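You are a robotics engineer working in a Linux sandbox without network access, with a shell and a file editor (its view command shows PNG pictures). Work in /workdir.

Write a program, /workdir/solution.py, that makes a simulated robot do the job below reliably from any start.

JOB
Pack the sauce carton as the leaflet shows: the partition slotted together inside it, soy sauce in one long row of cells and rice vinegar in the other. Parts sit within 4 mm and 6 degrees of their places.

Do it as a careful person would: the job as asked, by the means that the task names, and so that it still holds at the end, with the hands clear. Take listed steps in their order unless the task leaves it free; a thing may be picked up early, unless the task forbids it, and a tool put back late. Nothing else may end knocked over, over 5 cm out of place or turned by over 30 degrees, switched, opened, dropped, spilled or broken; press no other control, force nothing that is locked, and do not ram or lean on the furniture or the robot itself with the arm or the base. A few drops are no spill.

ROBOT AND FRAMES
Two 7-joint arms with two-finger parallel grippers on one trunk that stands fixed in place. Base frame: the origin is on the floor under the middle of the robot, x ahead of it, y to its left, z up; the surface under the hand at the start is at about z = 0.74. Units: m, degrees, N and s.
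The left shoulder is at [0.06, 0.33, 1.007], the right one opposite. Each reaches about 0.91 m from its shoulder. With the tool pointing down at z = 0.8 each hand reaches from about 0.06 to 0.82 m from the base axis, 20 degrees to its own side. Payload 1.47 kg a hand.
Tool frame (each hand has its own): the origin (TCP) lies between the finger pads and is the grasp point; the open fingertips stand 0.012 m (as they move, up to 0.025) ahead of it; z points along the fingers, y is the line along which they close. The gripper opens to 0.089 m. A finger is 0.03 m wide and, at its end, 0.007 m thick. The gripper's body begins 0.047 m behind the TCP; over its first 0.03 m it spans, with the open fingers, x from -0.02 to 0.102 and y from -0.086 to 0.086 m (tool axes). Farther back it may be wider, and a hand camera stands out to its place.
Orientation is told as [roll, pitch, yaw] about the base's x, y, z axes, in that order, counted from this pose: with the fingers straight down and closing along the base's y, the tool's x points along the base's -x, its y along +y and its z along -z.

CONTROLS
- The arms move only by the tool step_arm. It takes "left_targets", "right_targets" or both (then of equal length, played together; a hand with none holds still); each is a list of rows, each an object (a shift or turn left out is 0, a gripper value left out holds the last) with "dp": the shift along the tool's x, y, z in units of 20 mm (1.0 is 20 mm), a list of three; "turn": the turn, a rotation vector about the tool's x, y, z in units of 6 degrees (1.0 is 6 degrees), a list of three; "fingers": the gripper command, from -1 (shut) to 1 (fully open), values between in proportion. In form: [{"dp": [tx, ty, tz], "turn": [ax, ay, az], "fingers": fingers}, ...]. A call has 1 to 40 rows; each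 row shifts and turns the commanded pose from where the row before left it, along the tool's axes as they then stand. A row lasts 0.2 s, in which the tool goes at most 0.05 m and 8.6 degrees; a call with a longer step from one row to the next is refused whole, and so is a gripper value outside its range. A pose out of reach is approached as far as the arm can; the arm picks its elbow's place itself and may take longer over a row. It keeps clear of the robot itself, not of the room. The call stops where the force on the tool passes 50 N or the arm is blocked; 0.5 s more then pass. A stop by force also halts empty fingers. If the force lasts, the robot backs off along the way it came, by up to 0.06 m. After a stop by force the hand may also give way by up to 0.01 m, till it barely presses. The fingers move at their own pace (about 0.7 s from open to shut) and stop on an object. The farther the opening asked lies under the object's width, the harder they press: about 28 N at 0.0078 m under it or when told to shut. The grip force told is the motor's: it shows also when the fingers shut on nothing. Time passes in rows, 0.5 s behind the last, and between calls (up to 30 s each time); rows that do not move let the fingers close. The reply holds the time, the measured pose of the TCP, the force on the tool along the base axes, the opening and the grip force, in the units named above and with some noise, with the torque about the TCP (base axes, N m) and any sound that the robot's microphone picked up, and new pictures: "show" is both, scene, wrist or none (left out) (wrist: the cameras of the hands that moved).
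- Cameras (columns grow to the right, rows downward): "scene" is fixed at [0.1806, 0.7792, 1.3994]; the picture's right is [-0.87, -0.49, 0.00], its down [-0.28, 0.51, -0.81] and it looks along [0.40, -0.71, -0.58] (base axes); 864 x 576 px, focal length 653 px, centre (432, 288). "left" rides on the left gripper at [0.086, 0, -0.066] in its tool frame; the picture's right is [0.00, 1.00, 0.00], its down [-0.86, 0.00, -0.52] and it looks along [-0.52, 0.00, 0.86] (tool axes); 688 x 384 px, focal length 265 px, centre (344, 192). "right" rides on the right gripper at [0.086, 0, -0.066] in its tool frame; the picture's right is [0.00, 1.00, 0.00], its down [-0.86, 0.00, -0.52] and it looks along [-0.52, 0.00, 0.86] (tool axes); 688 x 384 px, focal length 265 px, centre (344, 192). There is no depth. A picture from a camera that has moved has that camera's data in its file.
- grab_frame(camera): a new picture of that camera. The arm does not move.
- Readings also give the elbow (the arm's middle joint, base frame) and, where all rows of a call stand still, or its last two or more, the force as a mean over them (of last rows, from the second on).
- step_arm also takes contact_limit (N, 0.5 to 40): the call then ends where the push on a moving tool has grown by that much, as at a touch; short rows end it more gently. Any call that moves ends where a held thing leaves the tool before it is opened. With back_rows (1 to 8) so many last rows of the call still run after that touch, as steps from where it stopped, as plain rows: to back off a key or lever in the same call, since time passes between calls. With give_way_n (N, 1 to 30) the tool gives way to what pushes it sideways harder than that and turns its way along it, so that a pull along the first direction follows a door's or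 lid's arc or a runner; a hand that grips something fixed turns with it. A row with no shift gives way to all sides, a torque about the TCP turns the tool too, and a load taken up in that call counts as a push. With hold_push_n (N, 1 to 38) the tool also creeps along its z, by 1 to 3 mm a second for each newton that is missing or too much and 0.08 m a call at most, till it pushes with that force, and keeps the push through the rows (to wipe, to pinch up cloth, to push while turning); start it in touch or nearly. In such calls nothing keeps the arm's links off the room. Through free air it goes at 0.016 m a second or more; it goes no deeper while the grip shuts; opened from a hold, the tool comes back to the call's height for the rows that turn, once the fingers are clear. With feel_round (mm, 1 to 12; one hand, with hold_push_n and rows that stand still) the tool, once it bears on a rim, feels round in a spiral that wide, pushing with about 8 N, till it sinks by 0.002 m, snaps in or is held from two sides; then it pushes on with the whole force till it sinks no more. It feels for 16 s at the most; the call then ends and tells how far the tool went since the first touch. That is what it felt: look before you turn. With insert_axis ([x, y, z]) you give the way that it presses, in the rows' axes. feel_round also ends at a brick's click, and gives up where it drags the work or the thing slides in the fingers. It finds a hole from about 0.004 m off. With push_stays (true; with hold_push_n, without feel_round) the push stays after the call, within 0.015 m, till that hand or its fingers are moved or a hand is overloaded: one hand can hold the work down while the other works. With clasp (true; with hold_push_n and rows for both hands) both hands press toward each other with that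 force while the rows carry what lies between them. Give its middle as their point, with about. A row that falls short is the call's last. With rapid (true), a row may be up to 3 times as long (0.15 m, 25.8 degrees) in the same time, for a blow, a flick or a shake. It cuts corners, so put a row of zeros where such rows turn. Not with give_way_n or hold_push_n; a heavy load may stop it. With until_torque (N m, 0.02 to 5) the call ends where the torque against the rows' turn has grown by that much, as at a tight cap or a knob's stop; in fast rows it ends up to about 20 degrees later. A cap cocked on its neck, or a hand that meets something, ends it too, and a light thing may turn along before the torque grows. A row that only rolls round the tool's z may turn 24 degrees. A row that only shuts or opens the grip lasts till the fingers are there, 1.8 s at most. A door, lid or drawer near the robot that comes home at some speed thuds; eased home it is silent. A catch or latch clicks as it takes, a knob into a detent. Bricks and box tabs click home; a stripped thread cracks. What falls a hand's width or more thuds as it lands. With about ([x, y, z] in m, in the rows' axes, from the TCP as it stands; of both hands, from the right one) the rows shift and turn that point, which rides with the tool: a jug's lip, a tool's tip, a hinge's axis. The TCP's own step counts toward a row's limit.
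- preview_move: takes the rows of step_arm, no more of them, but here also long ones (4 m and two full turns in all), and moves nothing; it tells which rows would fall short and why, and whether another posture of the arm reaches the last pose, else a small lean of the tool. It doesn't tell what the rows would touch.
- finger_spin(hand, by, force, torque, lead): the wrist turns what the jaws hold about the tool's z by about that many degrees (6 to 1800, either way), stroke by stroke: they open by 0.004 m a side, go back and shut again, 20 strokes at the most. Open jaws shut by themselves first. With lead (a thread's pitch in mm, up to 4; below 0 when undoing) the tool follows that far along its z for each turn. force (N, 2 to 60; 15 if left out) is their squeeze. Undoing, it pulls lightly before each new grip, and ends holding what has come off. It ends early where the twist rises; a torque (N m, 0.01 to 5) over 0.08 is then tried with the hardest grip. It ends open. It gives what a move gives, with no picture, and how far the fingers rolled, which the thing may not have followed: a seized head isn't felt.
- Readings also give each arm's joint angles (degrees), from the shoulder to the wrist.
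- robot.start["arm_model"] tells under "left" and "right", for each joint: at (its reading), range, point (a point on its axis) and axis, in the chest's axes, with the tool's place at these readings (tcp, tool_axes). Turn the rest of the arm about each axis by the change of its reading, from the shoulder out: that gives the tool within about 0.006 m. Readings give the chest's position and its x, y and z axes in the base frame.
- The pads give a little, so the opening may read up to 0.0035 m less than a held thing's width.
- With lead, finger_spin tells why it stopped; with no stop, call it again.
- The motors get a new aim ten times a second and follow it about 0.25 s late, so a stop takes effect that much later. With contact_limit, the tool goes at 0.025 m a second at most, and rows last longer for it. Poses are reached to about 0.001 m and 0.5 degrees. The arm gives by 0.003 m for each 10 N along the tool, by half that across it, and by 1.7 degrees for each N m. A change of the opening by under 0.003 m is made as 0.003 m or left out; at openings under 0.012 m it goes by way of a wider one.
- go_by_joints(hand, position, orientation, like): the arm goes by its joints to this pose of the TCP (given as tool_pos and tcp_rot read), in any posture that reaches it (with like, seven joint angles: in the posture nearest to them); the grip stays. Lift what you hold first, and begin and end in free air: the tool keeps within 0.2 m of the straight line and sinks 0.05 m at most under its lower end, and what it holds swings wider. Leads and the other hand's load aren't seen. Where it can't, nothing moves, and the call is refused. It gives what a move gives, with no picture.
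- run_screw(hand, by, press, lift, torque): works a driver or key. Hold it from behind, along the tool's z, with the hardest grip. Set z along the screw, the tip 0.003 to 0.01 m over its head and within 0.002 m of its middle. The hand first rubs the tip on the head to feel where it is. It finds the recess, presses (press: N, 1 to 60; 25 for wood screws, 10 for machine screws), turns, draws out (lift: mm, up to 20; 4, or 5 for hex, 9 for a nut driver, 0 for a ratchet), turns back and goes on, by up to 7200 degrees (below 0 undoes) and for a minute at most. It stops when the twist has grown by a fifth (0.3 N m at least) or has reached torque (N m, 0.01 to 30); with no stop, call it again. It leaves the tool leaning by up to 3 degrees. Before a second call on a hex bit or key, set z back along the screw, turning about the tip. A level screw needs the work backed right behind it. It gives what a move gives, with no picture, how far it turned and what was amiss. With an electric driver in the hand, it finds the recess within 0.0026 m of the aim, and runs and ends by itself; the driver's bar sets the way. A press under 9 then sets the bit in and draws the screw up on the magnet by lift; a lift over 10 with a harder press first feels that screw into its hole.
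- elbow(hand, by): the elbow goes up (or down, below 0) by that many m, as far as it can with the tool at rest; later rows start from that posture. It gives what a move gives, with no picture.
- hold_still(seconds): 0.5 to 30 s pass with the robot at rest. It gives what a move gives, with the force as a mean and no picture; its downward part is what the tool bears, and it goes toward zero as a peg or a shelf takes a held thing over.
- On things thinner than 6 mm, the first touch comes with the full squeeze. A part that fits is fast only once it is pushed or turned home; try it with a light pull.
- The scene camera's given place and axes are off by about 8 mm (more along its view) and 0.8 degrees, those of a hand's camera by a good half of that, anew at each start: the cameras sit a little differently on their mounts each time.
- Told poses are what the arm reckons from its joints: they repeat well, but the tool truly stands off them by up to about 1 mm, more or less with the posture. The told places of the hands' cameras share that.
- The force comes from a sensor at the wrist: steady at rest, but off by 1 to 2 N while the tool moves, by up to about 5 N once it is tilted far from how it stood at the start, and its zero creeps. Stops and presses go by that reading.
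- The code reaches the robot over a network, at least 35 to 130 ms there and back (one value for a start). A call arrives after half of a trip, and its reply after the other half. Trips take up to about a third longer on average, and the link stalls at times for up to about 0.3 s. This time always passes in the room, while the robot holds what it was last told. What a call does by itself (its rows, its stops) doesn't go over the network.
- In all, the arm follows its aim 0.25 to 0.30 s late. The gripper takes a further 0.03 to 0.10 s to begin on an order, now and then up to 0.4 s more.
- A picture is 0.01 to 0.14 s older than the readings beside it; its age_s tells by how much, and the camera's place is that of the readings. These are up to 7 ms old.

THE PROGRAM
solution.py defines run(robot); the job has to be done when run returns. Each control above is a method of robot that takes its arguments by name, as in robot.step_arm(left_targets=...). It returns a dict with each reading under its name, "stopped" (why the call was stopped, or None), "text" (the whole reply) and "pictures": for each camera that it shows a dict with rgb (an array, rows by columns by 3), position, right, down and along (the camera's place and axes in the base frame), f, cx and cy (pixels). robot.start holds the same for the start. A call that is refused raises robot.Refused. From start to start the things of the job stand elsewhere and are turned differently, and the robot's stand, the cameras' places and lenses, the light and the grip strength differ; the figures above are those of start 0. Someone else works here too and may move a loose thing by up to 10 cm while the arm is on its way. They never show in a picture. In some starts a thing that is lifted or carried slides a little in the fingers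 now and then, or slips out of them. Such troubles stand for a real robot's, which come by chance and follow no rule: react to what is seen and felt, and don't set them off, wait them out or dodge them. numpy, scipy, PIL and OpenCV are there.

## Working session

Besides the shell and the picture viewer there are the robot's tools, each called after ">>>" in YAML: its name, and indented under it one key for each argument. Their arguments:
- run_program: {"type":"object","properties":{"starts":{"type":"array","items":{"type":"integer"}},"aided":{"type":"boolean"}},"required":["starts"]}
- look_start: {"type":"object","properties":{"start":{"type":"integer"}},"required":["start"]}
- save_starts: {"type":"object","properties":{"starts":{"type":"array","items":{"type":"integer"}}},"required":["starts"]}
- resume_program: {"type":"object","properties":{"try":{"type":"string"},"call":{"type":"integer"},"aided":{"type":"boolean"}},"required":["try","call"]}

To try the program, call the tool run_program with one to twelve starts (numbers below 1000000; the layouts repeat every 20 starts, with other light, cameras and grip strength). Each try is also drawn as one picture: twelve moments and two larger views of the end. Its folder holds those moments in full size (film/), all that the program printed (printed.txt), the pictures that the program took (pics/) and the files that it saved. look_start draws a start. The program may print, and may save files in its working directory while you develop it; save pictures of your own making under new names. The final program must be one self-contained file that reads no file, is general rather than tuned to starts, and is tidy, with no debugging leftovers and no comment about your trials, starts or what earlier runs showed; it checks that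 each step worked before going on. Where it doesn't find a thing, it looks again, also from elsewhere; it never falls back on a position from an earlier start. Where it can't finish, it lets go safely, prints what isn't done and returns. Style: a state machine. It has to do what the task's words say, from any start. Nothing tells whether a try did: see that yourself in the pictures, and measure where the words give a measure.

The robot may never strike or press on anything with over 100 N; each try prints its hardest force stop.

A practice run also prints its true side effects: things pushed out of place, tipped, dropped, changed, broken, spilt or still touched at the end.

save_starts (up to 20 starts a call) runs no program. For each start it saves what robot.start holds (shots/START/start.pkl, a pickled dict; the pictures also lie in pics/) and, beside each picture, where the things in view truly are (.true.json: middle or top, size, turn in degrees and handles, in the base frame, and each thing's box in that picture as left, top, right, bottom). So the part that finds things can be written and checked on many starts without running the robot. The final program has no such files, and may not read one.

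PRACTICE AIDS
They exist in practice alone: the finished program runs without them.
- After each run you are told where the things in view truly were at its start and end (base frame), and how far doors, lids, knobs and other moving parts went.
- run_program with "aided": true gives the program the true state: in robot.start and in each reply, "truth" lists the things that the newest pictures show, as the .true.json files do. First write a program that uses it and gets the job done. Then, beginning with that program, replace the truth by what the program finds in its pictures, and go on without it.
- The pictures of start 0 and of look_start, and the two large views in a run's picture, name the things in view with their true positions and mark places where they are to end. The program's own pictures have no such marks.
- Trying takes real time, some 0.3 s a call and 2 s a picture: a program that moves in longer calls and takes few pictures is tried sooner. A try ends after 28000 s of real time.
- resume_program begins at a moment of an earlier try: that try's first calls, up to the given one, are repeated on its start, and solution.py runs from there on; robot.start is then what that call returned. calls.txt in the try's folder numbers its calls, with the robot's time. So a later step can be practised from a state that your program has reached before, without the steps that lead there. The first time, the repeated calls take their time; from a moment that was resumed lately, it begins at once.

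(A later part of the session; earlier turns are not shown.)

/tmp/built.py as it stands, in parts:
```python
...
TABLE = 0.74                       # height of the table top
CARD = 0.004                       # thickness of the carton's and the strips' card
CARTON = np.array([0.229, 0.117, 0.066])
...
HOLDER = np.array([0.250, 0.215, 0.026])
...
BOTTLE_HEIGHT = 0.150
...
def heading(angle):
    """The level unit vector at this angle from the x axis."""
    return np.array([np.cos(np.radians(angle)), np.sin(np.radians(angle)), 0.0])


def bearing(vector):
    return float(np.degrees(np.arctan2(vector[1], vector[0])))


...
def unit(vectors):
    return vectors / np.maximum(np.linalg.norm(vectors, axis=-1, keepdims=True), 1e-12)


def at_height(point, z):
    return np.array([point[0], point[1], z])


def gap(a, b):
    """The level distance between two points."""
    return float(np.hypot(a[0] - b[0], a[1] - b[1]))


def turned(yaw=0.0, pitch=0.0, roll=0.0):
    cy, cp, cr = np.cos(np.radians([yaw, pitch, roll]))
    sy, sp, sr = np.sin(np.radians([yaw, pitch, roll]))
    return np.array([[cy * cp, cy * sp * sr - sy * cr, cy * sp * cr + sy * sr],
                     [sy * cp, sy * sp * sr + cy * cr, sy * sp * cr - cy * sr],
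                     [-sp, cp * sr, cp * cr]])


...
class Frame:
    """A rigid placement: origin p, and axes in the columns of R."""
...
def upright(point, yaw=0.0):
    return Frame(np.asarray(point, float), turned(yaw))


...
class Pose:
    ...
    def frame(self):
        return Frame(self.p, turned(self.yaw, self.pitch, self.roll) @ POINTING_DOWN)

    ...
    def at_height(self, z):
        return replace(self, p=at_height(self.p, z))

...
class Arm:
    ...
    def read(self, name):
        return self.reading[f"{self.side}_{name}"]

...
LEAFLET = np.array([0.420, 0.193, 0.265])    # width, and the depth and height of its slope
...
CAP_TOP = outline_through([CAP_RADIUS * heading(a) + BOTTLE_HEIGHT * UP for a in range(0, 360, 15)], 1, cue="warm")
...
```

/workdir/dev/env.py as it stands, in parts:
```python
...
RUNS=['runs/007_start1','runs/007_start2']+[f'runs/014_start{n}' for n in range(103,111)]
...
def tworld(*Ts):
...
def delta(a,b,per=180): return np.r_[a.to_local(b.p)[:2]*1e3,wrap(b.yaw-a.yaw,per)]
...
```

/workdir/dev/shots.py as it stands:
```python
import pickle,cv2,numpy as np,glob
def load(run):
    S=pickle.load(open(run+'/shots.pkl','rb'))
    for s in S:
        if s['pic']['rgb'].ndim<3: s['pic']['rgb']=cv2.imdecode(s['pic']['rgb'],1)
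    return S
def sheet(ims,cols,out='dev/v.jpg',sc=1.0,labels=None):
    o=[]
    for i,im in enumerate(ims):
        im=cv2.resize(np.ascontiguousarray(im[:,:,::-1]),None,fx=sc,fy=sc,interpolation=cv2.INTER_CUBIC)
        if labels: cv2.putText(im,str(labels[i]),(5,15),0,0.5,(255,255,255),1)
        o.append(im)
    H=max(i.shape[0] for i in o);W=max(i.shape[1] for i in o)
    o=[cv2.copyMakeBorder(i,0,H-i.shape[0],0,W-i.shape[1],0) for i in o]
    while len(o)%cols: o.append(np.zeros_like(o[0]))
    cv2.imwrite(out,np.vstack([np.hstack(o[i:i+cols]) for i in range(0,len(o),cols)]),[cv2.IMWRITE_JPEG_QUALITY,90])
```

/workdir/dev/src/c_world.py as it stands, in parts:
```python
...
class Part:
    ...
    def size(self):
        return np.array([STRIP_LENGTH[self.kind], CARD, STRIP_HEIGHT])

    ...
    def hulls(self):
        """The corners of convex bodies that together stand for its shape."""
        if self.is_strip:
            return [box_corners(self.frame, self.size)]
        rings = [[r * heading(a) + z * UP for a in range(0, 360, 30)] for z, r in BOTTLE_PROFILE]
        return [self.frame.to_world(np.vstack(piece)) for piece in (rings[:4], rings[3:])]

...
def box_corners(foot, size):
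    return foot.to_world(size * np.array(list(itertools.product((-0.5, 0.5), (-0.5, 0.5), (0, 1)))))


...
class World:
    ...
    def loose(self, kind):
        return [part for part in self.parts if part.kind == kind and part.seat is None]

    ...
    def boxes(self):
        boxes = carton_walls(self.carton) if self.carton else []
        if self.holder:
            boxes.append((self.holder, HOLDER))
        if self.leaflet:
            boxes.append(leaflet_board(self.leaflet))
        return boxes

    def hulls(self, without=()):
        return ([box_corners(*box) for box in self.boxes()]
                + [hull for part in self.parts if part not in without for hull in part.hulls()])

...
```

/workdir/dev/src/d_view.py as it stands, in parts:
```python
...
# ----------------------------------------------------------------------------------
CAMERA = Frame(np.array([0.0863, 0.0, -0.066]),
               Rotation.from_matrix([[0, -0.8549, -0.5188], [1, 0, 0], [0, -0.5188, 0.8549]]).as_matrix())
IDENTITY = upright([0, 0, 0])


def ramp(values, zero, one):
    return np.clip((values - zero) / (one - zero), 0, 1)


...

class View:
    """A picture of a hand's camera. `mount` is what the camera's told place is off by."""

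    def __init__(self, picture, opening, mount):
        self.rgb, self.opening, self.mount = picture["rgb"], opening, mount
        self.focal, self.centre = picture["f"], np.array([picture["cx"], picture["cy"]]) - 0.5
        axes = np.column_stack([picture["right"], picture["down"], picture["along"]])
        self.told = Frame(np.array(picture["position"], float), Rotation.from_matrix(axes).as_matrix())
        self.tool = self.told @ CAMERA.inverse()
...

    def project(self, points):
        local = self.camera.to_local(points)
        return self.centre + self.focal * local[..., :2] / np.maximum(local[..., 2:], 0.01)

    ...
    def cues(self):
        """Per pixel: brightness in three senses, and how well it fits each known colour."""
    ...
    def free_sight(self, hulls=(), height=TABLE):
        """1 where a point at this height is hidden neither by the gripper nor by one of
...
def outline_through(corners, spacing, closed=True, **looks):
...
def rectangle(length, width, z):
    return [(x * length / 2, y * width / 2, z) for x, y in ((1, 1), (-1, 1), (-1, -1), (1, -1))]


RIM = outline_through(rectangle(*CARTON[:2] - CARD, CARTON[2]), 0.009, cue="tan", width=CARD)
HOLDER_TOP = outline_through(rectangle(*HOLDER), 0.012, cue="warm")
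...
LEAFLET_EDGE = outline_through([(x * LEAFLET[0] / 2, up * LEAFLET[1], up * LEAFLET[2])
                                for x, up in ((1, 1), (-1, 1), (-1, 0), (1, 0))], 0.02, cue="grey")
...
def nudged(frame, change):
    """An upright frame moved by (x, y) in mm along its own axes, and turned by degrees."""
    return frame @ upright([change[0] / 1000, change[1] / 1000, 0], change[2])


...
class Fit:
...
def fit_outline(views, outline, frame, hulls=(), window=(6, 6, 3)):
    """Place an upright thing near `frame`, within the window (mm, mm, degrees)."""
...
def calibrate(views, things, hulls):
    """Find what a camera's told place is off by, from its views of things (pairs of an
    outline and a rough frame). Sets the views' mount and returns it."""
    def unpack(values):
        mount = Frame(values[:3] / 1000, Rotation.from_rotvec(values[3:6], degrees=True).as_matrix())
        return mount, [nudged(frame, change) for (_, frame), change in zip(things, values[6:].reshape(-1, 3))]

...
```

```bash
cd /workdir; python - <<'E'
s=open('dev/src/d_view.py').read()
s=s.replace('''CAMERA = Frame(np.array([0.0863, 0.0, -0.066]),
               Rotation.from_matrix([[0, -0.8549, -0.5188], [1, 0, 0], [0, -0.5188, 0.8549]]).as_matrix())
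IDENTITY = upright([0, 0, 0])


''','')
s=s[:s.index("class View:")]+'''def told_camera(picture):
    axes = np.column_stack([picture["right"], picture["down"], picture["along"]])
    return Frame(np.array(picture["position"], float), Rotation.from_matrix(axes).as_matrix())


class View:
    """A picture of a hand's camera; `mount` is the camera's frame in the tool frame."""

    def __init__(self, picture, tool, opening, mount):
        self.rgb, self.tool, self.opening, self.mount = picture["rgb"], tool, opening, mount
        self.focal, self.centre = picture["f"], np.array([picture["cx"], picture["cy"]]) - 0.5

    @property
    def camera(self):
        return self.tool @ self.mount
'''+s[s.index("\n    def project(self"):]
s=s.replace('''    def unpack(values):
        mount = Frame(values[:3] / 1000, Rotation.from_rotvec(values[3:6], degrees=True).as_matrix())''','''    told = views[0].mount

    def unpack(values):
        mount = told @ Frame(values[:3] / 1000, Rotation.from_rotvec(values[3:6], degrees=True).as_matrix())''')
open('dev/src/d_view.py','w').write(s)
E
cat > dev/src/d_vsearch.py <<'E'
# ----------------------------------------------------------------------------------
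# Searching the table
# ----------------------------------------------------------------------------------
MAP_STEP = 0.004
MAP = np.stack(np.meshgrid(np.arange(0.1, 1.12, MAP_STEP), np.arange(-0.84, 0.76, MAP_STEP), indexing="ij"), axis=-1)


def patch(x0, x1, y0, y1):
    """Points that fill a rectangle."""
    return np.array(list(itertools.product(*(np.linspace(a, b, int((b - a) / 0.004) + 1) for a, b in ((x0, x1), (y0, y1))))))


def border(length, width, out):
    return outline_through(rectangle(length + 2 * out, width + 2 * out, 0), 0.004, cue="").points[:, :2]


def ring(radius):
    return np.array([radius * heading(a)[:2] for a in range(0, 360, 20)])


def box_pattern(size):
    inside = patch(-size[0] / 2 + CARD, size[0] / 2 - CARD, -size[1] / 2 + CARD, size[1] / 2 - CARD)
    return [("card", size[2], 1.0, inside), ("table", size[2], -2.0, inside), ("table", size[2], 1.0, border(*size[:2], 0.008))]


def leaflet_pattern():
    half, layers = LEAFLET[0] / 2, []
    for share in (0.04, 0.3, 0.6):
        y, z = share * LEAFLET[1:]
        beside = np.vstack([patch(side * half + side * 0.02 - 0.01, side * half + side * 0.02 + 0.01, y, y) for side in (1, -1)])
        layers += [("paper", z, 1.0, patch(-half, half, y, y)), ("table", z, -1.0, patch(-half, half, y, y)),
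                   ("table", z, 0.5, beside)]
    return layers + [("table", 0.0, 1.0, patch(-half, half, -0.02, -0.01))]


def bottle_pattern(kind):
    return [(kind, BOTTLE_HEIGHT, 1.0, np.vstack([ring(0.004), ring(0.009)])), (kind, BOTTLE_HEIGHT, -0.7, ring(0.020)),
            (kind, 0.132, 0.3, ring(0.005)), (kind, 0.114, 0.3, ring(0.005))]


def plan_view(views, cue, height, hulls):
    """A map of the cue at this height over the table. The table counts as seen through
    a place if any picture sees it there; other cues are averaged."""
    points = np.dstack([MAP, np.full(MAP.shape[:2], TABLE + height)])
    values, weights = [], []
    for view in views:
        pixels = view.project(points).astype(np.float32)
        steep = unit(view.camera.p - points)[..., 2]
        weights.append(cv2.remap(view.free_sight(hulls, TABLE + height), pixels, None, cv2.INTER_LINEAR) * ramp(steep, 0.3, 0.8))
        values.append(cv2.remap(view.cues[cue], pixels, None, cv2.INTER_LINEAR))
    if cue == "table":
        return np.max(np.multiply(values, np.greater(weights, 0.1)), axis=0).astype(np.float32)
    return (np.multiply(values, weights).sum(axis=0) / (np.sum(weights, axis=0) + 0.15)).astype(np.float32)


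def search(views, pattern, yaws, count, apart, hulls=()):
    """The frames, with their scores and best first, at which a pattern fits the views.
    Each layer of a pattern is a cue, a height, a weight and the points to try it at."""
    maps = {layer[:2]: None for layer in pattern}
    maps = {key: plan_view(views, *key, hulls) for key in maps}
    scores = np.zeros((len(yaws), *MAP.shape[:2]), np.float32)
    for (index, yaw), (cue, height, weight, points) in itertools.product(enumerate(yaws), pattern):
        cells = np.rint(points @ turned(yaw)[:2, :2].T / MAP_STEP).astype(int)
        reach = np.abs(cells).max()
        kernel = np.zeros((2 * reach + 1, 2 * reach + 1), np.float32)
        np.add.at(kernel, tuple((cells + reach).T), weight / len(cells))
        scores[index] += cv2.filter2D(maps[cue, height], -1, kernel, borderType=cv2.BORDER_CONSTANT)
    best, found = scores.max(axis=0), []
    for _ in range(count):
        cell = np.unravel_index(best.argmax(), best.shape)
        found.append((upright(at_height(MAP[cell], TABLE), yaws[scores[:, cell[0], cell[1]].argmax()]), best[cell]))
        best[np.linalg.norm(MAP - MAP[cell], axis=-1) < apart] = -9
    return found


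E
python - <<'E'
s=open('/workdir/dev/env.py').read()
s+='''
NOM=Frame(np.array([0.0863,0,-0.066]),Rotation.from_matrix([[0,-0.8549,-0.5188],[1,0,0],[0,-0.5188,0.8549]]).as_matrix())
def mk(s,m=NOM): return View(s['pic'],Frame(s['p'],s['R']),s['w'],m)
def mounts(run,S=None):
    f='/tmp/mount_'+run.replace('/','_')+'.pkl'
    if not os.path.exists(f):
        S=S or load(run); pre=[s for s in S if s['tag'] in('survey','carton','holder')]; W=tworld(*[s['truth'] for s in pre]); M={}
        for cam in ('left','right'):
            m=calibrate([mk(s) for s in pre if s['cam']==cam],[(RIM,W.carton),(HOLDER_TOP,W.holder)],W.hulls())
            m=m[0] if isinstance(m,tuple) else m; M[cam]=(m.p,m.R)
        pickle.dump(M,open(f,'wb'))
    return {k:Frame(*v) for k,v in pickle.load(open(f,'rb')).items()}
'''
open('/workdir/dev/env.py','w').write(s)
E
cat > /tmp/a.py <<'E'
exec(open('dev/env.py').read())
for run in RUNS:
    S=load(run); pre=[s for s in S if s['tag'] in('survey','carton','holder')]; W=tworld(*[s['truth'] for s in pre])
    V=[mk(s) for s in S if s['tag']=='survey']; t=time.time(); print('==',run)
    for name,pat,yaws,tr,ol,per in (('carton',box_pattern(CARTON),range(0,180,4),W.carton,RIM,180),('holder',box_pattern(HOLDER),range(0,180,4),W.holder,HOLDER_TOP,180),('leaflet',leaflet_pattern(),range(-150,-29,4),W.leaflet,LEAFLET_EDGE,360)):
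        F=search(V,pat,list(yaws),3,0.04); line=name.ljust(8)
        for f,sc in F:
            fs=[fit_outline([v],ol,f,(),(16,16,5)) for v in V]; fs=[x for x in fs if x.seen>15]
            b=max(fs,key=lambda x:x.support*x.seen) if fs else Fit(f,0,0,0)
            line+=f' | {sc:.2f} {delta(tr,f,per).round()} fit {b.support:.2f}/{b.seen} {delta(tr,b.frame,per).round()}'
        print(line)
    for kind in ('soy','vinegar'):
        F=search(V,bottle_pattern(kind),[0],7,0.035); print(kind.ljust(8),[(round(float(sc),2),round(min(gap(f.p,p.frame.p) for p in W.loose(kind))*1e3)) for f,sc in F])
    print(round(time.time()-t,1))
E
python /tmp/a.py
```

```text
== runs/007_start1
carton   | 1.83 [-1. -5. -1.] fit 0.88/76 [-3. -5.  0.] | 1.36 [256. 107.   7.] fit 0.34/76 [264. 108.  10.] | 1.33 [236. 144. -29.] fit 0.09/76 [234. 162. -31.]
holder   | 1.82 [-0.  7.  0.] fit 0.85/78 [-3.  7.  0.] | 1.24 [40.  8.  0.] fit 0.60/58 [29.  3.  0.] | 1.16 [-40.   6.   0.] fit 0.35/78 [-40.   7.   0.]
leaflet  | 4.41 [5. 8. 3.] fit 0.64/44 [-8.  6.  0.] | 3.83 [-36.  11.  -1.] fit 0.61/44 [-17.   6.   0.] | 3.68 [45.  9. -1.] fit 0.52/44 [54.  6.  0.]
soy      [(1.4, 9), (1.24, 4), (1.13, 2), (1.12, 5), (0.72, 57), (0.44, 37), (0.43, 38)]
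vinegar  [(1.29, 5), (1.18, 4), (1.16, 8), (1.16, 316), (1.13, 9), (1.08, 867), (1.05, 908)]
3.5
== runs/007_start2
carton   | 1.79 [ 5.  3. -1.] fit 0.96/76 [ 3.  6. -0.] | 1.35 [-289. -207.  -21.] fit 0.28/76 [-294. -201.  -22.] | 1.34 [-271. -170.   31.] fit 0.16/76 [-271. -184.   34.]
holder   | 1.88 [ 3. -2. -1.] fit 0.89/78 [ 9.  0. -0.] | 1.25 [44. -1. -1.] fit 0.42/78 [44.  0. -0.] | 1.23 [-38.   1.  -1.] fit 0.31/66 [-32.  -1.  -0.]
leaflet  | 3.93 [ 3.  2. -2.] fit 0.85/44 [-2. -1.  0.] | 3.44 [14. 42. 14.] fit 0.60/25 [-4. 18.  4.] | 3.31 [43.  7.  2.] fit 0.61/44 [31. -1.  0.]
soy      [(1.36, 7), (1.34, 5), (1.32, 6), (1.32, 5), (0.61, 31), (0.49, 54), (0.45, 69)]
vinegar  [(1.36, 5), (1.33, 6), (1.32, 7), (1.27, 2), (1.15, 403), (1.08, 341), (1.08, 1081)]
3.4
== runs/014_start103
carton   | 1.70 [-4.  2.  0.] fit 1.00/76 [2. 2. 0.] | 1.42 [-342.  -90.   24.] fit 0.37/76 [-348.  -85.   32.] | 1.32 [-312. -117.  -12.] fit 0.32/49 [-310. -122.  -15.]
holder   | 1.88 [-4.  1. -1.] fit 0.90/78 [-6.  0.  0.] | 1.26 [39. -0. -1.] fit 0.64/53 [19. -3. -1.] | 1.19 [-47.   2.  -1.] fit 0.32/78 [-47.  -0.   1.]
leaflet  | 4.70 [-15.   5.  -2.] fit 0.90/31 [-6. -0.  0.] | 3.74 [26.  4. -2.] fit 0.52/44 [8. 2. 0.] | 3.61 [-54.   9.  -2.] fit 0.61/43 [-55.   1.   0.]
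soy      [(1.37, 8), (1.29, 5), (1.21, 3), (1.13, 15), (0.7, 26), (0.59, 50), (0.41, 98)]
vinegar  [(1.4, 5), (1.29, 4), (1.28, 4), (1.15, 2), (1.12, 264), (1.08, 801), (1.05, 757)]
3.3
== runs/014_start104
carton   | 1.80 [ 1. -2. -2.] fit 1.00/76 [  3. -10.   1.] | 1.42 [-299.    6.   -2.] fit 0.41/76 [-307.   12.    4.] | 1.33 [-291.  -34.  -38.] fit 0.16/76 [-291.  -32.  -39.]
holder   | 1.89 [ 1. -0.  2.] fit 0.87/78 [ 0. -2. -0.] | 1.29 [41. -2. -2.] fit 0.74/54 [ 20. -16.   0.] | 1.23 [-40.  -2.   2.] fit 0.35/78 [-34.  -2.  -0.]
leaflet  | 4.40 [-7.  2. -2.] fit 0.72/40 [-5.  1.  0.] | 3.52 [-46.  13.  -6.] fit 0.58/40 [-44.   1.   0.] | 3.37 [33. -1.  2.] fit 0.65/34 [ 27. -13.   1.]
soy      [(1.35, 4), (1.32, 4), (1.29, 6), (1.29, 8), (0.45, 263), (0.43, 71), (0.35, 297)]
vinegar  [(1.3, 11), (1.24, 6), (1.16, 8), (1.08, 4), (1.08, 726), (1.05, 850), (1.04, 263)]
3.2
== runs/014_start105
carton   | 1.96 [ 1. -5. -1.] fit 0.96/76 [ 1. -8.  0.] | 1.46 [-42. 215. -85.] fit 0.38/76 [-16. 208. -76.] | 1.42 [-109.  186.  -69.] fit 0.82/69 [-118.  171.  -76.]
holder   | 1.95 [ 4. -0. -1.] fit 0.92/49 [4. 2. 0.] | 1.30 [-36.   2.  -1.] fit 0.30/63 [-35.   2.  -0.] | 1.27 [44.  2.  3.] fit 0.40/53 [40.  2.  0.]
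leaflet  | 3.98 [-6. 10. -1.] fit 0.84/32 [-11.  -0.   0.] | 3.22 [41.  6.  3.] fit 0.72/32 [23. 16.  0.] | 2.99 [-47.   7.  -1.] fit 0.71/34 [-39.   8.   0.]
soy      [(1.41, 9), (1.38, 3), (1.28, 6), (1.27, 1), (0.91, 76), (0.59, 62), (0.57, 119)]
vinegar  [(1.37, 1), (1.34, 4), (1.28, 2), (1.28, 2), (1.07, 879), (1.06, 961), (1.0, 741)]
3.4
== runs/014_start106
carton   | 1.75 [-5.  1. -3.] fit 1.00/76 [-1. -7.  1.] | 1.35 [ 64. 398.  89.] fit 0.51/76 [ 68. 403. -87.] | 1.27 [-12. 393. -83.] fit 0.60/76 [ -7. 398. -87.]
holder   | 1.89 [ 5. -7.  0.] fit 1.00/62 [ 8. -5.  0.] | 1.24 [-35.  -6.   0.] fit 0.32/78 [-34.  -7.   1.] | 1.24 [45. -5.  0.] fit 0.75/65 [24. -5.  0.]
leaflet  | 4.87 [-1.  0.  0.] fit 0.77/35 [-8. -6.  0.] | 3.72 [-41.   3.   0.] fit 0.74/35 [-44.  -7.   0.] | 3.70 [39.  2.  0.] fit 0.57/44 [27. -5.  0.]
soy      [(1.39, 7), (1.38, 5), (1.34, 11), (1.32, 3), (0.56, 49), (0.42, 90), (0.35, 126)]
vinegar  [(1.34, 3), (1.24, 3), (1.23, 1), (1.2, 7), (1.18, 445), (1.12, 396), (1.08, 677)]
3.4
== runs/014_start107
carton   | 1.96 [ 1. -0.  1.] fit 1.00/76 [-0.  3. -1.] | 1.47 [-370.   18.  -35.] fit 0.48/76 [-375.   11.  -33.] | 1.41 [-330.   75.  -31.] fit 0.55/76 [-331.   78.  -33.]
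holder   | 1.83 [-3. -0.  2.] fit 0.92/66 [-3.  3.  0.] | 1.28 [37.  1.  2.] fit 0.75/69 [14.  3. -0.] | 1.23 [-43.  -6. -78.] fit 0.09/78 [-34.  -6. -79.]
leaflet  | 4.93 [2. 5. 0.] fit 0.64/47 [-12.   2.   0.] | 3.96 [42.  9.  4.] fit 0.49/47 [30. -2.  0.] | 3.93 [-38.   9.  -4.] fit 0.49/51 [-43.  -3.   0.]
soy      [(1.41, 1), (1.38, 3), (1.33, 4), (1.31, 5), (0.49, 87), (0.46, 73), (0.4, 36)]
vinegar  [(1.37, 1), (1.35, 1), (1.35, 3), (1.29, 2), (1.18, 404), (1.11, 461), (1.05, 752)]
3.4
== runs/014_start108
carton   | 1.94 [0. 2. 1.] fit 1.00/76 [ 2.  3. -0.] | 1.41 [-282.  129.  -31.] fit 0.58/63 [-267.  137.  -23.] | 1.36 [-291.   90.  -63.] fit 0.16/71 [-274.   87.  -60.]
holder   | 1.93 [1. 1. 0.] fit 0.88/74 [-1. -4.  0.] | 1.31 [-40.   2.   0.] fit 0.53/57 [-40.   5.   0.] | 1.27 [42.  0.  0.] fit 0.93/35 [21.  6. -0.]
leaflet  | 3.57 [5. 6. 3.] fit 0.91/35 [-7. -0.  0.] | 3.16 [-35.   7.  -1.] fit 0.60/35 [-50.  -0.   0.] | 3.01 [45. 10.  3.] fit 0.68/34 [35.  7. -1.]
soy      [(1.38, 2), (1.37, 1), (1.35, 3), (1.33, 2), (0.46, 37), (0.44, 217), (0.4, 102)]
vinegar  [(1.43, 2), (1.39, 3), (1.26, 1), (1.25, 5), (1.17, 832), (1.07, 990), (1.05, 1065)]
3.4
== runs/014_start109
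carton   | 1.93 [ 2. -3. -1.] fit 1.00/76 [ 6. -3. -1.] | 1.46 [-111. -207.   75.] fit 0.52/76 [-111. -205.   77.] | 1.42 [ -39. -223.   75.] fit 0.69/72 [ -35. -224.   76.]
holder   | 1.86 [ 2. -1.  3.] fit 0.93/74 [-3. -1. -0.] | 1.24 [43. -1.  3.] fit 0.43/78 [60. -1. -0.] | 1.22 [-39.  -2.  -1.] fit 0.50/56 [-53.  -1.  -0.]
leaflet  | 4.81 [-6. -5.  0.] fit 0.89/37 [-10.  -1.  -0.] | 3.82 [36.  6.  0.] fit 0.75/37 [22. -7. -0.] | 3.73 [-21.  34. -12.] fit 0.31/72 [-14.  26. -14.]
soy      [(1.41, 3), (1.4, 2), (1.35, 4), (1.25, 8), (0.64, 63), (0.57, 64), (0.49, 68)]
vinegar  [(1.38, 7), (1.33, 4), (1.27, 7), (1.23, 434), (1.17, 5), (1.05, 975), (1.05, 1007)]
3.4
== runs/014_start110
carton   | 1.91 [-4.  8.  1.] fit 0.83/76 [4. 1. 1.] | 1.53 [  -7. -278.  -75.] fit 0.49/76 [ -20. -281.  -75.] | 1.46 [  60. -260.  -75.] fit 0.42/76 [  60. -259.  -74.]
holder   | 1.84 [5. 0. 0.] fit 0.88/60 [ 6. -0.  0.] | 1.24 [45. -3.  0.] fit 0.74/66 [24. -0.  0.] | 1.13 [-31. -18. -88.] fit 0.47/78 [-17. -17. -90.]
leaflet  | 4.54 [-1.  7. -2.] fit 0.92/36 [1. 6. 0.] | 3.95 [-48.   2.  -2.] fit 0.68/38 [-32.   6.   0.] | 3.71 [-2. 55. -6.] fit 0.77/26 [-9. 53. -1.]
soy      [(1.38, 3), (1.33, 5), (1.31, 4), (1.0, 6), (0.54, 70), (0.32, 39), (0.3, 72)]
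vinegar  [(1.32, 1), (1.26, 3), (1.26, 19), (1.21, 373), (1.13, 1), (1.12, 436), (1.05, 853)]
3.5
```

```bash
cd /workdir; python - <<'E'
s=open('dev/src/d_vsearch.py').read()
s=s.replace('''(kind, BOTTLE_HEIGHT, -0.7, ring(0.020)),
            (kind, 0.132, 0.3, ring(0.005)), (kind, 0.114, 0.3, ring(0.005))]''','''(kind, BOTTLE_HEIGHT, -1.0, ring(0.022)),
            (kind, 0.132, 0.3, ring(0.005)), (kind, 0.114, 0.3, ring(0.005)),
            ("table", 0.0, 0.5, ring(0.040)), ("table", 0.03, -0.7, ring(0.012))]''')
open('dev/src/d_vsearch.py','w').write(s)
E
cat > /tmp/a.py <<'E'
exec(open('dev/env.py').read())
E={}
for run in RUNS:
    S=load(run); M=mounts(run,S); pre=[s for s in S if s['tag'] in('survey','carton','holder')]; W=tworld(*[s['truth'] for s in pre])
    V=[mk(s,M[s['cam']]) for s in S if s['tag']=='survey']; print('==',run)
    hulls=[box_corners(*b) for b in W.boxes()]
    for kind in ('soy','vinegar'):
        F=search(V,bottle_pattern(kind),[0],6,0.035); o=[]
        for f,sc in F:
            fit=fit_outline(V,CAP_TOP,f,(),(8,8,0)); o.append(f'{sc:.2f} {fit.support:.2f}/{fit.seen} {min(gap(fit.frame.p,p.frame.p) for p in W.loose(kind))*1e3:.1f}')
        print(kind.ljust(8),' | '.join(o))
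    for s in S:
        if s['tag'] in('above soy','above vinegar'):
            v=mk(s,M[s['cam']]); w=tworld(s['truth']); p=min([p for p in w.parts if not p.is_strip],key=lambda p:gap(p.frame.p,s['p']))
            f0=upright(p.frame.p,bearing(s['R'][:,0])); fit=fit_outline([v],CAP_TOP,nudged(f0,[2,-3,0]),(),(8,8,0)); E.setdefault(s['tag'],[]).append(np.r_[delta(f0,fit.frame)[:2],fit.support,fit.seen])
for k,v in E.items(): v=np.array(v); print(k,len(v),v.mean(0).round(2),v.std(0).round(2),v.min(0).round(2),v.max(0).round(2))
E
python /tmp/a.py
```

```text
== runs/007_start1
soy      1.78 0.94/72 0.3 | 1.75 0.90/77 0.7 | 1.61 0.97/61 0.3 | 1.57 0.89/27 0.5 | 0.50 0.93/96 104.8 | 0.50 0.96/96 125.3
vinegar  1.89 0.96/96 0.8 | 1.88 0.96/109 0.3 | 1.80 0.98/48 0.5 | 1.76 0.93/96 0.5 | 1.06 0.00/14 865.9 | 1.00 0.22/19 727.3
== runs/007_start2
soy      1.66 0.93/72 0.6 | 1.64 1.00/24 0.5 | 1.52 0.95/84 0.5 | 1.38 0.92/52 1.0 | 0.51 0.48/43 39.8 | 0.50 0.96/55 154.4
vinegar  1.81 0.96/55 0.2 | 1.70 0.94/72 0.5 | 1.58 0.94/48 0.4 | 1.55 1.00/24 0.9 | 1.06 0.00/15 1002.4 | 1.06 0.00/9 843.0
== runs/014_start103
soy      1.81 0.94/96 0.3 | 1.80 0.96/48 0.4 | 1.74 0.93/72 0.9 | 1.62 0.90/48 0.5 | 0.51 0.49/37 39.7 | 0.50 0.95/83 142.5
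vinegar  1.84 1.00/26 0.8 | 1.84 0.95/83 0.3 | 1.75 1.00/33 1.1 | 1.70 0.97/72 0.7 | 1.09 0.00/13 775.2 | 1.03 0.00/13 806.7
== runs/014_start104
soy      1.89 0.90/72 1.0 | 1.83 0.69/107 0.6 | 1.77 0.73/96 0.8 | 1.77 0.68/96 2.1 | 0.50 0.81/88 92.1 | 0.50 0.70/108 182.2
vinegar  1.83 0.71/108 1.7 | 1.77 0.71/72 0.6 | 1.73 0.81/88 0.4 | 1.70 0.94/48 0.8 | 1.21 0.42/16 633.6 | 0.96 0.05/17 849.8
== runs/014_start105
soy      1.77 0.96/72 0.6 | 1.70 0.96/24 1.2 | 1.64 0.94/33 1.8 | 1.63 0.85/54 1.3 | 0.85 0.20/48 136.9 | 0.71 0.39/28 75.6
vinegar  1.88 0.89/72 1.4 | 1.79 0.97/72 1.4 | 1.71 0.99/72 1.2 | 1.70 0.93/96 1.3 | 1.11 0.01/14 785.8 | 1.00 0.00/15 961.8
== runs/014_start106
soy      1.84 0.85/96 0.2 | 1.83 0.83/24 0.4 | 1.82 0.97/72 0.4 | 1.74 0.96/48 0.3 | 0.50 0.14/96 157.9 | 0.50 0.87/102 272.0
vinegar  1.84 0.87/102 0.6 | 1.81 1.00/72 0.5 | 1.77 0.92/87 0.4 | 1.76 0.81/94 0.3 | 1.08 0.00/13 773.2 | 1.03 0.00/17 727.0
== runs/014_start107
soy      1.80 0.93/72 0.9 | 1.77 0.88/67 0.6 | 1.75 0.87/39 1.1 | 1.50 0.92/48 1.1 | 0.50 1.00/55 86.3 | 0.50 0.90/106 94.0
vinegar  1.83 1.00/55 1.2 | 1.80 0.96/74 1.2 | 1.79 0.90/106 0.9 | 1.77 0.89/80 0.4 | 1.23 0.01/14 790.1 | 1.04 0.20/24 584.2
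== runs/014_start108
soy      1.82 0.91/92 1.7 | 1.80 0.85/79 1.2 | 1.68 1.00/71 0.9 | 1.54 0.92/25 1.3 | 0.65 0.28/24 100.3 | 0.58 0.35/39 92.6
vinegar  1.89 0.97/66 1.2 | 1.85 0.96/72 0.7 | 1.75 0.91/89 1.2 | 1.62 0.92/52 0.8 | 1.10 0.09/19 850.1 | 1.02 0.45/11 828.4
== runs/014_start109
soy      1.73 0.94/18 0.7 | 1.71 0.67/48 1.1 | 1.70 0.97/72 0.5 | 1.49 0.82/93 1.5 | 0.50 0.96/26 130.8 | 0.50 1.00/24 154.3
vinegar  1.78 0.92/96 1.2 | 1.77 1.00/24 0.4 | 1.71 0.96/26 3.7 | 1.65 0.80/35 3.2 | 1.23 0.35/17 544.9 | 1.10 0.06/13 972.1
== runs/014_start110
soy      1.77 0.95/96 0.3 | 1.66 0.95/74 0.4 | 1.59 0.98/48 0.6 | 1.52 0.78/96 0.4 | 0.55 0.93/56 115.6 | 0.50 0.97/35 127.1
vinegar  1.82 0.93/56 0.2 | 1.79 1.00/48 0.8 | 1.68 0.89/83 0.9 | 1.65 0.97/35 0.8 | 1.20 0.03/8 818.2 | 1.00 0.25/24 373.1
above soy 42 [ 0.15 -0.14  0.89 24.  ] [0.64 0.7  0.07 0.  ] [-0.93 -1.47  0.62 24.  ] [ 2.16  2.05  1.   24.  ]
above vinegar 40 [ 0.15 -0.16  0.92 24.  ] [0.65 0.92 0.03 0.  ] [-1.07 -1.62  0.83 24.  ] [ 1.71  2.24  1.   24.  ]
```

```bash
cd /workdir; ls -la dev dev/src; cat dev/src/a_head.py dev/src/b_arm.py
```

```text
dev:
total 3176
drwxr-xr-x 3 agent agent   4096 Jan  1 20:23 .
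drwxr-xr-x 7 agent agent   4096 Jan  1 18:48 ..
-rw-r--r-- 1 agent agent   9610 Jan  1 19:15 aided1.py
-rw-r--r-- 1 agent agent  11394 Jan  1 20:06 aided2.py
-rw-r--r-- 1 agent agent    451 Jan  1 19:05 cond.py
-rw-r--r-- 1 agent agent   2362 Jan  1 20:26 env.py
-rw-r--r-- 1 agent agent   1832 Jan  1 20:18 exp_posture.py
-rw-r--r-- 1 agent agent   2690 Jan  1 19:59 exp_release.py
-rw-r--r-- 1 agent agent    905 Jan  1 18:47 layouts.py
-rw-r--r-- 1 agent agent   2167 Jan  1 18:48 lib0.py
-rw-r--r-- 1 agent agent   2625 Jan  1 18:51 lib1.py
-rw-r--r-- 1 agent agent 594009 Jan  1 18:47 m0.jpg
-rw-r--r-- 1 agent agent 535110 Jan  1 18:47 m12.jpg
-rw-r--r-- 1 agent agent 548815 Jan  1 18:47 m16.jpg
-rw-r--r-- 1 agent agent 587893 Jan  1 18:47 m4.jpg
-rw-r--r-- 1 agent agent 601449 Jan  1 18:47 m8.jpg
-rw-r--r-- 1 agent agent    343 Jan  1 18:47 mont.py
-rw-r--r-- 1 agent agent    816 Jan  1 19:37 shots.py
drwxr-xr-x 2 agent agent   4096 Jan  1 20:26 src
-rw-r--r-- 1 agent agent 295029 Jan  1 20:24 v.jpg
-rw-r--r-- 1 agent agent    663 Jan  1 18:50 view.py

dev/src:
total 60
drwxr-xr-x 2 agent agent  4096 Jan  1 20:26 .
drwxr-xr-x 3 agent agent  4096 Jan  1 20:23 ..
-rw-r--r-- 1 agent agent  4737 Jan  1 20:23 a_head.py
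-rw-r--r-- 1 agent agent  6173 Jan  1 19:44 b_arm.py
-rw-r--r-- 1 agent agent  6734 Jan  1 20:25 c_world.py
-rw-r--r-- 1 agent agent 12754 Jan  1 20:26 d_view.py
-rw-r--r-- 1 agent agent  3890 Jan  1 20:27 d_vsearch.py
-rw-r--r-- 1 agent agent  4432 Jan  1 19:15 e_plan.py
"""Pack the sauce carton: slot the partition together inside it, then fill one long
row of cells with soy sauce and the other with rice vinegar.

Lengths are in metres and angles in degrees, in the robot's base frame unless a name
says otherwise.
"""
import itertools
from dataclasses import dataclass, field, replace
from functools import cached_property

import cv2
import numpy as np
from scipy import ndimage
from scipy.optimize import least_squares
from scipy.spatial.transform import Rotation

# ----------------------------------------------------------------------------------
# The things and the gripper
# ----------------------------------------------------------------------------------
TABLE = 0.74                       # height of the table top
CARD = 0.004                       # thickness of the carton's and the strips' card
CARTON = np.array([0.229, 0.117, 0.066])
STRIP_LENGTH = {"long": 0.219, "short": 0.107}
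STRIP_HEIGHT = 0.090
CELL = np.array([0.05625, 0.0565])  # distance between cells, along and across the carton
HOLDER = np.array([0.250, 0.215, 0.026])
HOLDER_FLOOR = 0.010               # a strip in the holder stands this high over the table
BOTTLE_HEIGHT = 0.150
BOTTLE_RADIUS = 0.024
CAP_RADIUS = 0.0133
FULL_OPENING = 0.0888

UP = np.array([0.0, 0.0, 1.0])
POINTING_DOWN = np.diag([-1.0, 1.0, -1.0])


class Setback(Exception):
    """A step did not work; the state machine looks again and retries."""


# ----------------------------------------------------------------------------------
# Geometry
# ----------------------------------------------------------------------------------
def heading(angle):
    """The level unit vector at this angle from the x axis."""
    return np.array([np.cos(np.radians(angle)), np.sin(np.radians(angle)), 0.0])


def bearing(vector):
    return float(np.degrees(np.arctan2(vector[1], vector[0])))


def wrap(angle, period=360.0):
    return (angle + period / 2) % period - period / 2


def unit(vectors):
    return vectors / np.maximum(np.linalg.norm(vectors, axis=-1, keepdims=True), 1e-12)


def at_height(point, z):
    return np.array([point[0], point[1], z])


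def gap(a, b):
    """The level distance between two points."""
    return float(np.hypot(a[0] - b[0], a[1] - b[1]))


def turned(yaw=0.0, pitch=0.0, roll=0.0):
    cy, cp, cr = np.cos(np.radians([yaw, pitch, roll]))
    sy, sp, sr = np.sin(np.radians([yaw, pitch, roll]))
    return np.array([[cy * cp, cy * sp * sr - sy * cr, cy * sp * cr + sy * sr],
                     [sy * cp, sy * sp * sr + cy * cr, sy * sp * cr - cy * sr],
                     [-sp, cp * sr, cp * cr]])


@dataclass(frozen=True, eq=False)
class Frame:
    """A rigid placement: origin p, and axes in the columns of R."""
    p: np.ndarray
    R: np.ndarray

    def __matmul__(self, other):
        return Frame(self.p + self.R @ other.p, self.R @ other.R)

    def inverse(self):
        return Frame(-self.R.T @ self.p, self.R.T)

    def to_world(self, points):
        return np.asarray(points) @ self.R.T + self.p

    def to_local(self, points):
        return (np.asarray(points) - self.p) @ self.R

    @property
    def yaw(self):
        return bearing(self.R[:, 0])

    @property
    def lean(self):
        return float(np.degrees(np.arccos(np.clip(self.R[2, 2], -1, 1))))


def upright(point, yaw=0.0):
    return Frame(np.asarray(point, float), turned(yaw))


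@dataclass(frozen=True, eq=False)
class Pose:
    """A pose of a hand. The yaw is not wrapped, so it also tells how the wrist is
    wound; the pitch tips the fingers toward the side that the camera is on."""
    p: np.ndarray
    yaw: float
    pitch: float = 0.0
    roll: float = 0.0

    @property
    def frame(self):
        return Frame(self.p, turned(self.yaw, self.pitch, self.roll) @ POINTING_DOWN)

    def shifted(self, shift):
        return replace(self, p=self.p + shift)

    def at_height(self, z):
        return replace(self, p=at_height(self.p, z))

    def toward(self, other, share):
        return Pose(*(a + share * (b - a) for a, b in zip(vars(self).values(), vars(other).values())))


def pose_of(frame, near_yaw):
    roll, pitch, yaw = Rotation.from_matrix(frame.R @ POINTING_DOWN).as_euler("xyz", degrees=True)
    return Pose(frame.p, near_yaw + wrap(yaw - near_yaw), pitch, roll)


def waypoints(poses, step, turn):
    """The poses along a path, at most `step` and `turn` apart, without the first."""
    out = []
    for a, b in zip(poses, poses[1:]):
        angle = np.linalg.norm([b.yaw - a.yaw, b.pitch - a.pitch, b.roll - a.roll])
        count = max(1, int(np.ceil(max(np.linalg.norm(b.p - a.p) / step, angle / turn))))
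        out += [a.toward(b, (k + 1) / count) for k in range(count)]
    return out


# ----------------------------------------------------------------------------------
# Arms
# ----------------------------------------------------------------------------------
class Arm:
    """One arm: what it can reach, and moves that check where they ended."""

    MAX_ROWS = 40
    WIND_MARGIN = 20.0

    def __init__(self, robot, side):
        self.robot, self.side = robot, side
        self.sign = 1.0 if side == "left" else -1.0
        model = robot.start["arm_model"][side]
        joints = np.array(model["point"])
        axis = np.array(model["axis"][6])
        lever = np.array(model["tcp"]) - joints[5]
        self.shoulder = joints[0] + robot.start["chest position"]
        self.span = np.linalg.norm(joints[3] - joints[1]) + np.linalg.norm(joints[4] - joints[3])
        self.tool_length = abs(lever @ axis)
        self.wrist_offset = np.linalg.norm(np.cross(lever, axis))
        self.reading = robot.start
        start = self.tool
        self.aim = pose_of(start, self.yaw_for(start.p, self.read("joint angles")[6] + 180.0))

    def read(self, name):
        return self.reading[f"{self.side}_{name}"]

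    @property
    def tool(self):
        roll, pitch, yaw = self.read("tcp_rot")
        return Frame(np.array(self.read("tool_pos")), turned(yaw, pitch, roll) @ POINTING_DOWN)

    @property
    def pose(self):
        return pose_of(self.tool, self.aim.yaw)

    @property
    def opening(self):
        return self.read("width")

    # The wind is the hand's yaw counted from the wrist's end stop, where the camera
    # faces the shoulder; at 180 the camera is on the far side.
    def yaw_for(self, point, wind):
        return bearing(point - self.shoulder) + self.sign * wind

    def wind(self, pose):
        return self.sign * (pose.yaw - bearing(pose.p - self.shoulder))

    def unwound(self, pose):
        """The same pose with the yaw at which the wrist can take it."""
        return replace(pose, yaw=self.yaw_for(pose.p, self.wind(pose) % 360.0))

    def slack(self, pose):
        """How much farther the arm could stretch in this pose; below 0 it can't take it."""
        if not self.WIND_MARGIN <= self.wind(pose) <= 360.0 - self.WIND_MARGIN:
            return -1.0
        axis = pose.frame.R[:, 2]
        root = pose.p - self.tool_length * axis - self.shoulder
        along = root @ axis
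        wrist = np.hypot(along, np.linalg.norm(root - along * axis) - self.wrist_offset)
        if wrist < 0.17 or gap(root, (0, 0)) < 0.16:
            return -1.0
        return self.span - 0.008 - wrist

    def rows(self, poses, step, turn):
        rows, last = [], self.aim.frame
        for pose in waypoints([self.aim, *poses], step, turn):
            change = last.inverse() @ pose.frame
            spin = Rotation.from_matrix(change.R).as_rotvec(degrees=True)
            rows.append(({"dp": list(change.p / 0.02), "turn": list(spin / 6.0)}, pose))
            last = pose.frame
        return rows

    def can_follow(self, poses):
        """Whether the robot's own preview finds every pose of this path within reach."""
        rows = [row for row, _ in self.rows(poses, 0.25, 45.0)]
        try:
            reply = self.robot.preview_move(**{f"{self.side}_targets": rows})
        except self.robot.Refused:
            return False
        return "fall short" not in reply["text"]

    def send(self, rows, **options):
        self.reading = self.robot.step_arm(**{f"{self.side}_targets": rows}, **options)
        return self.reading["stopped"]

    def go(self, *poses, speed=0.2, opening=None, touch=None):
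        """Move through the poses. With `touch` (N), stop at a push that strong and
        return True. Any other stop, or a miss of the last pose, is a setback."""
        rows = self.rows(poses, speed * 0.2, 8.0)
        if opening is not None:
            rows[0][0]["fingers"] = 2 * opening / FULL_OPENING - 1
        options = {"contact_limit": touch} if touch else {}
        for first in range(0, len(rows), self.MAX_ROWS):
            batch = rows[first:first + self.MAX_ROWS]
            stopped = self.send([row for row, _ in batch], **options)
            path = [self.aim] + [pose for _, pose in batch]
            nearest = min(path, key=self.miss)
            if touch and stopped and "as much as was asked" in stopped:
                self.aim = replace(nearest, p=self.tool.p)
                return True
            if not stopped and self.miss(path[-1]) > 0.004:
                stopped = self.send([{}, {}])
            if stopped or self.miss(path[-1]) > 0.006:
                self.aim = pose_of(self.tool, nearest.yaw)
                raise Setback(f"the {self.side} arm did not get to its pose: {stopped or 'out of reach'}")
            if "approached as far" in self.reading["text"]:
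                path[-1] = pose_of(self.tool, path[-1].yaw)
            self.aim = path[-1]
        return False

    def miss(self, pose):
        """How far the hand is from a pose, with a turn counted at 0.1 m from the tool."""
        tool, wanted = self.tool, pose.frame
        return np.linalg.norm(tool.p - wanted.p) + 0.07 * np.linalg.norm(tool.R - wanted.R)

    def corrected(self, pose):
        """The aim that makes up for the arm's present sag on the way to a near pose."""
        now, aim = self.pose, self.aim
        return Pose(pose.p + aim.p - now.p, pose.yaw + aim.yaw - now.yaw,
                    pose.pitch + aim.pitch - now.pitch, pose.roll + aim.roll - now.roll)

    def settle(self, pose):
        """Go to a near pose, and once more by what the readings say is still missing."""
        self.go(self.corrected(pose), speed=0.1)
        if self.miss(pose) > 0.0004:
            self.go(self.corrected(pose), speed=0.1)

    def set_fingers(self, opening):
        """Open or shut the fingers, and wait until they are at rest."""
        self.send([{"fingers": 2 * opening / FULL_OPENING - 1}])
        for _ in range(3):
            before = self.opening
            if abs(before - opening) < 0.002 or self.read("grasp_force") > 10:
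                break
            self.send([{}])
        if self.reading["stopped"]:
            self.aim = self.pose
```

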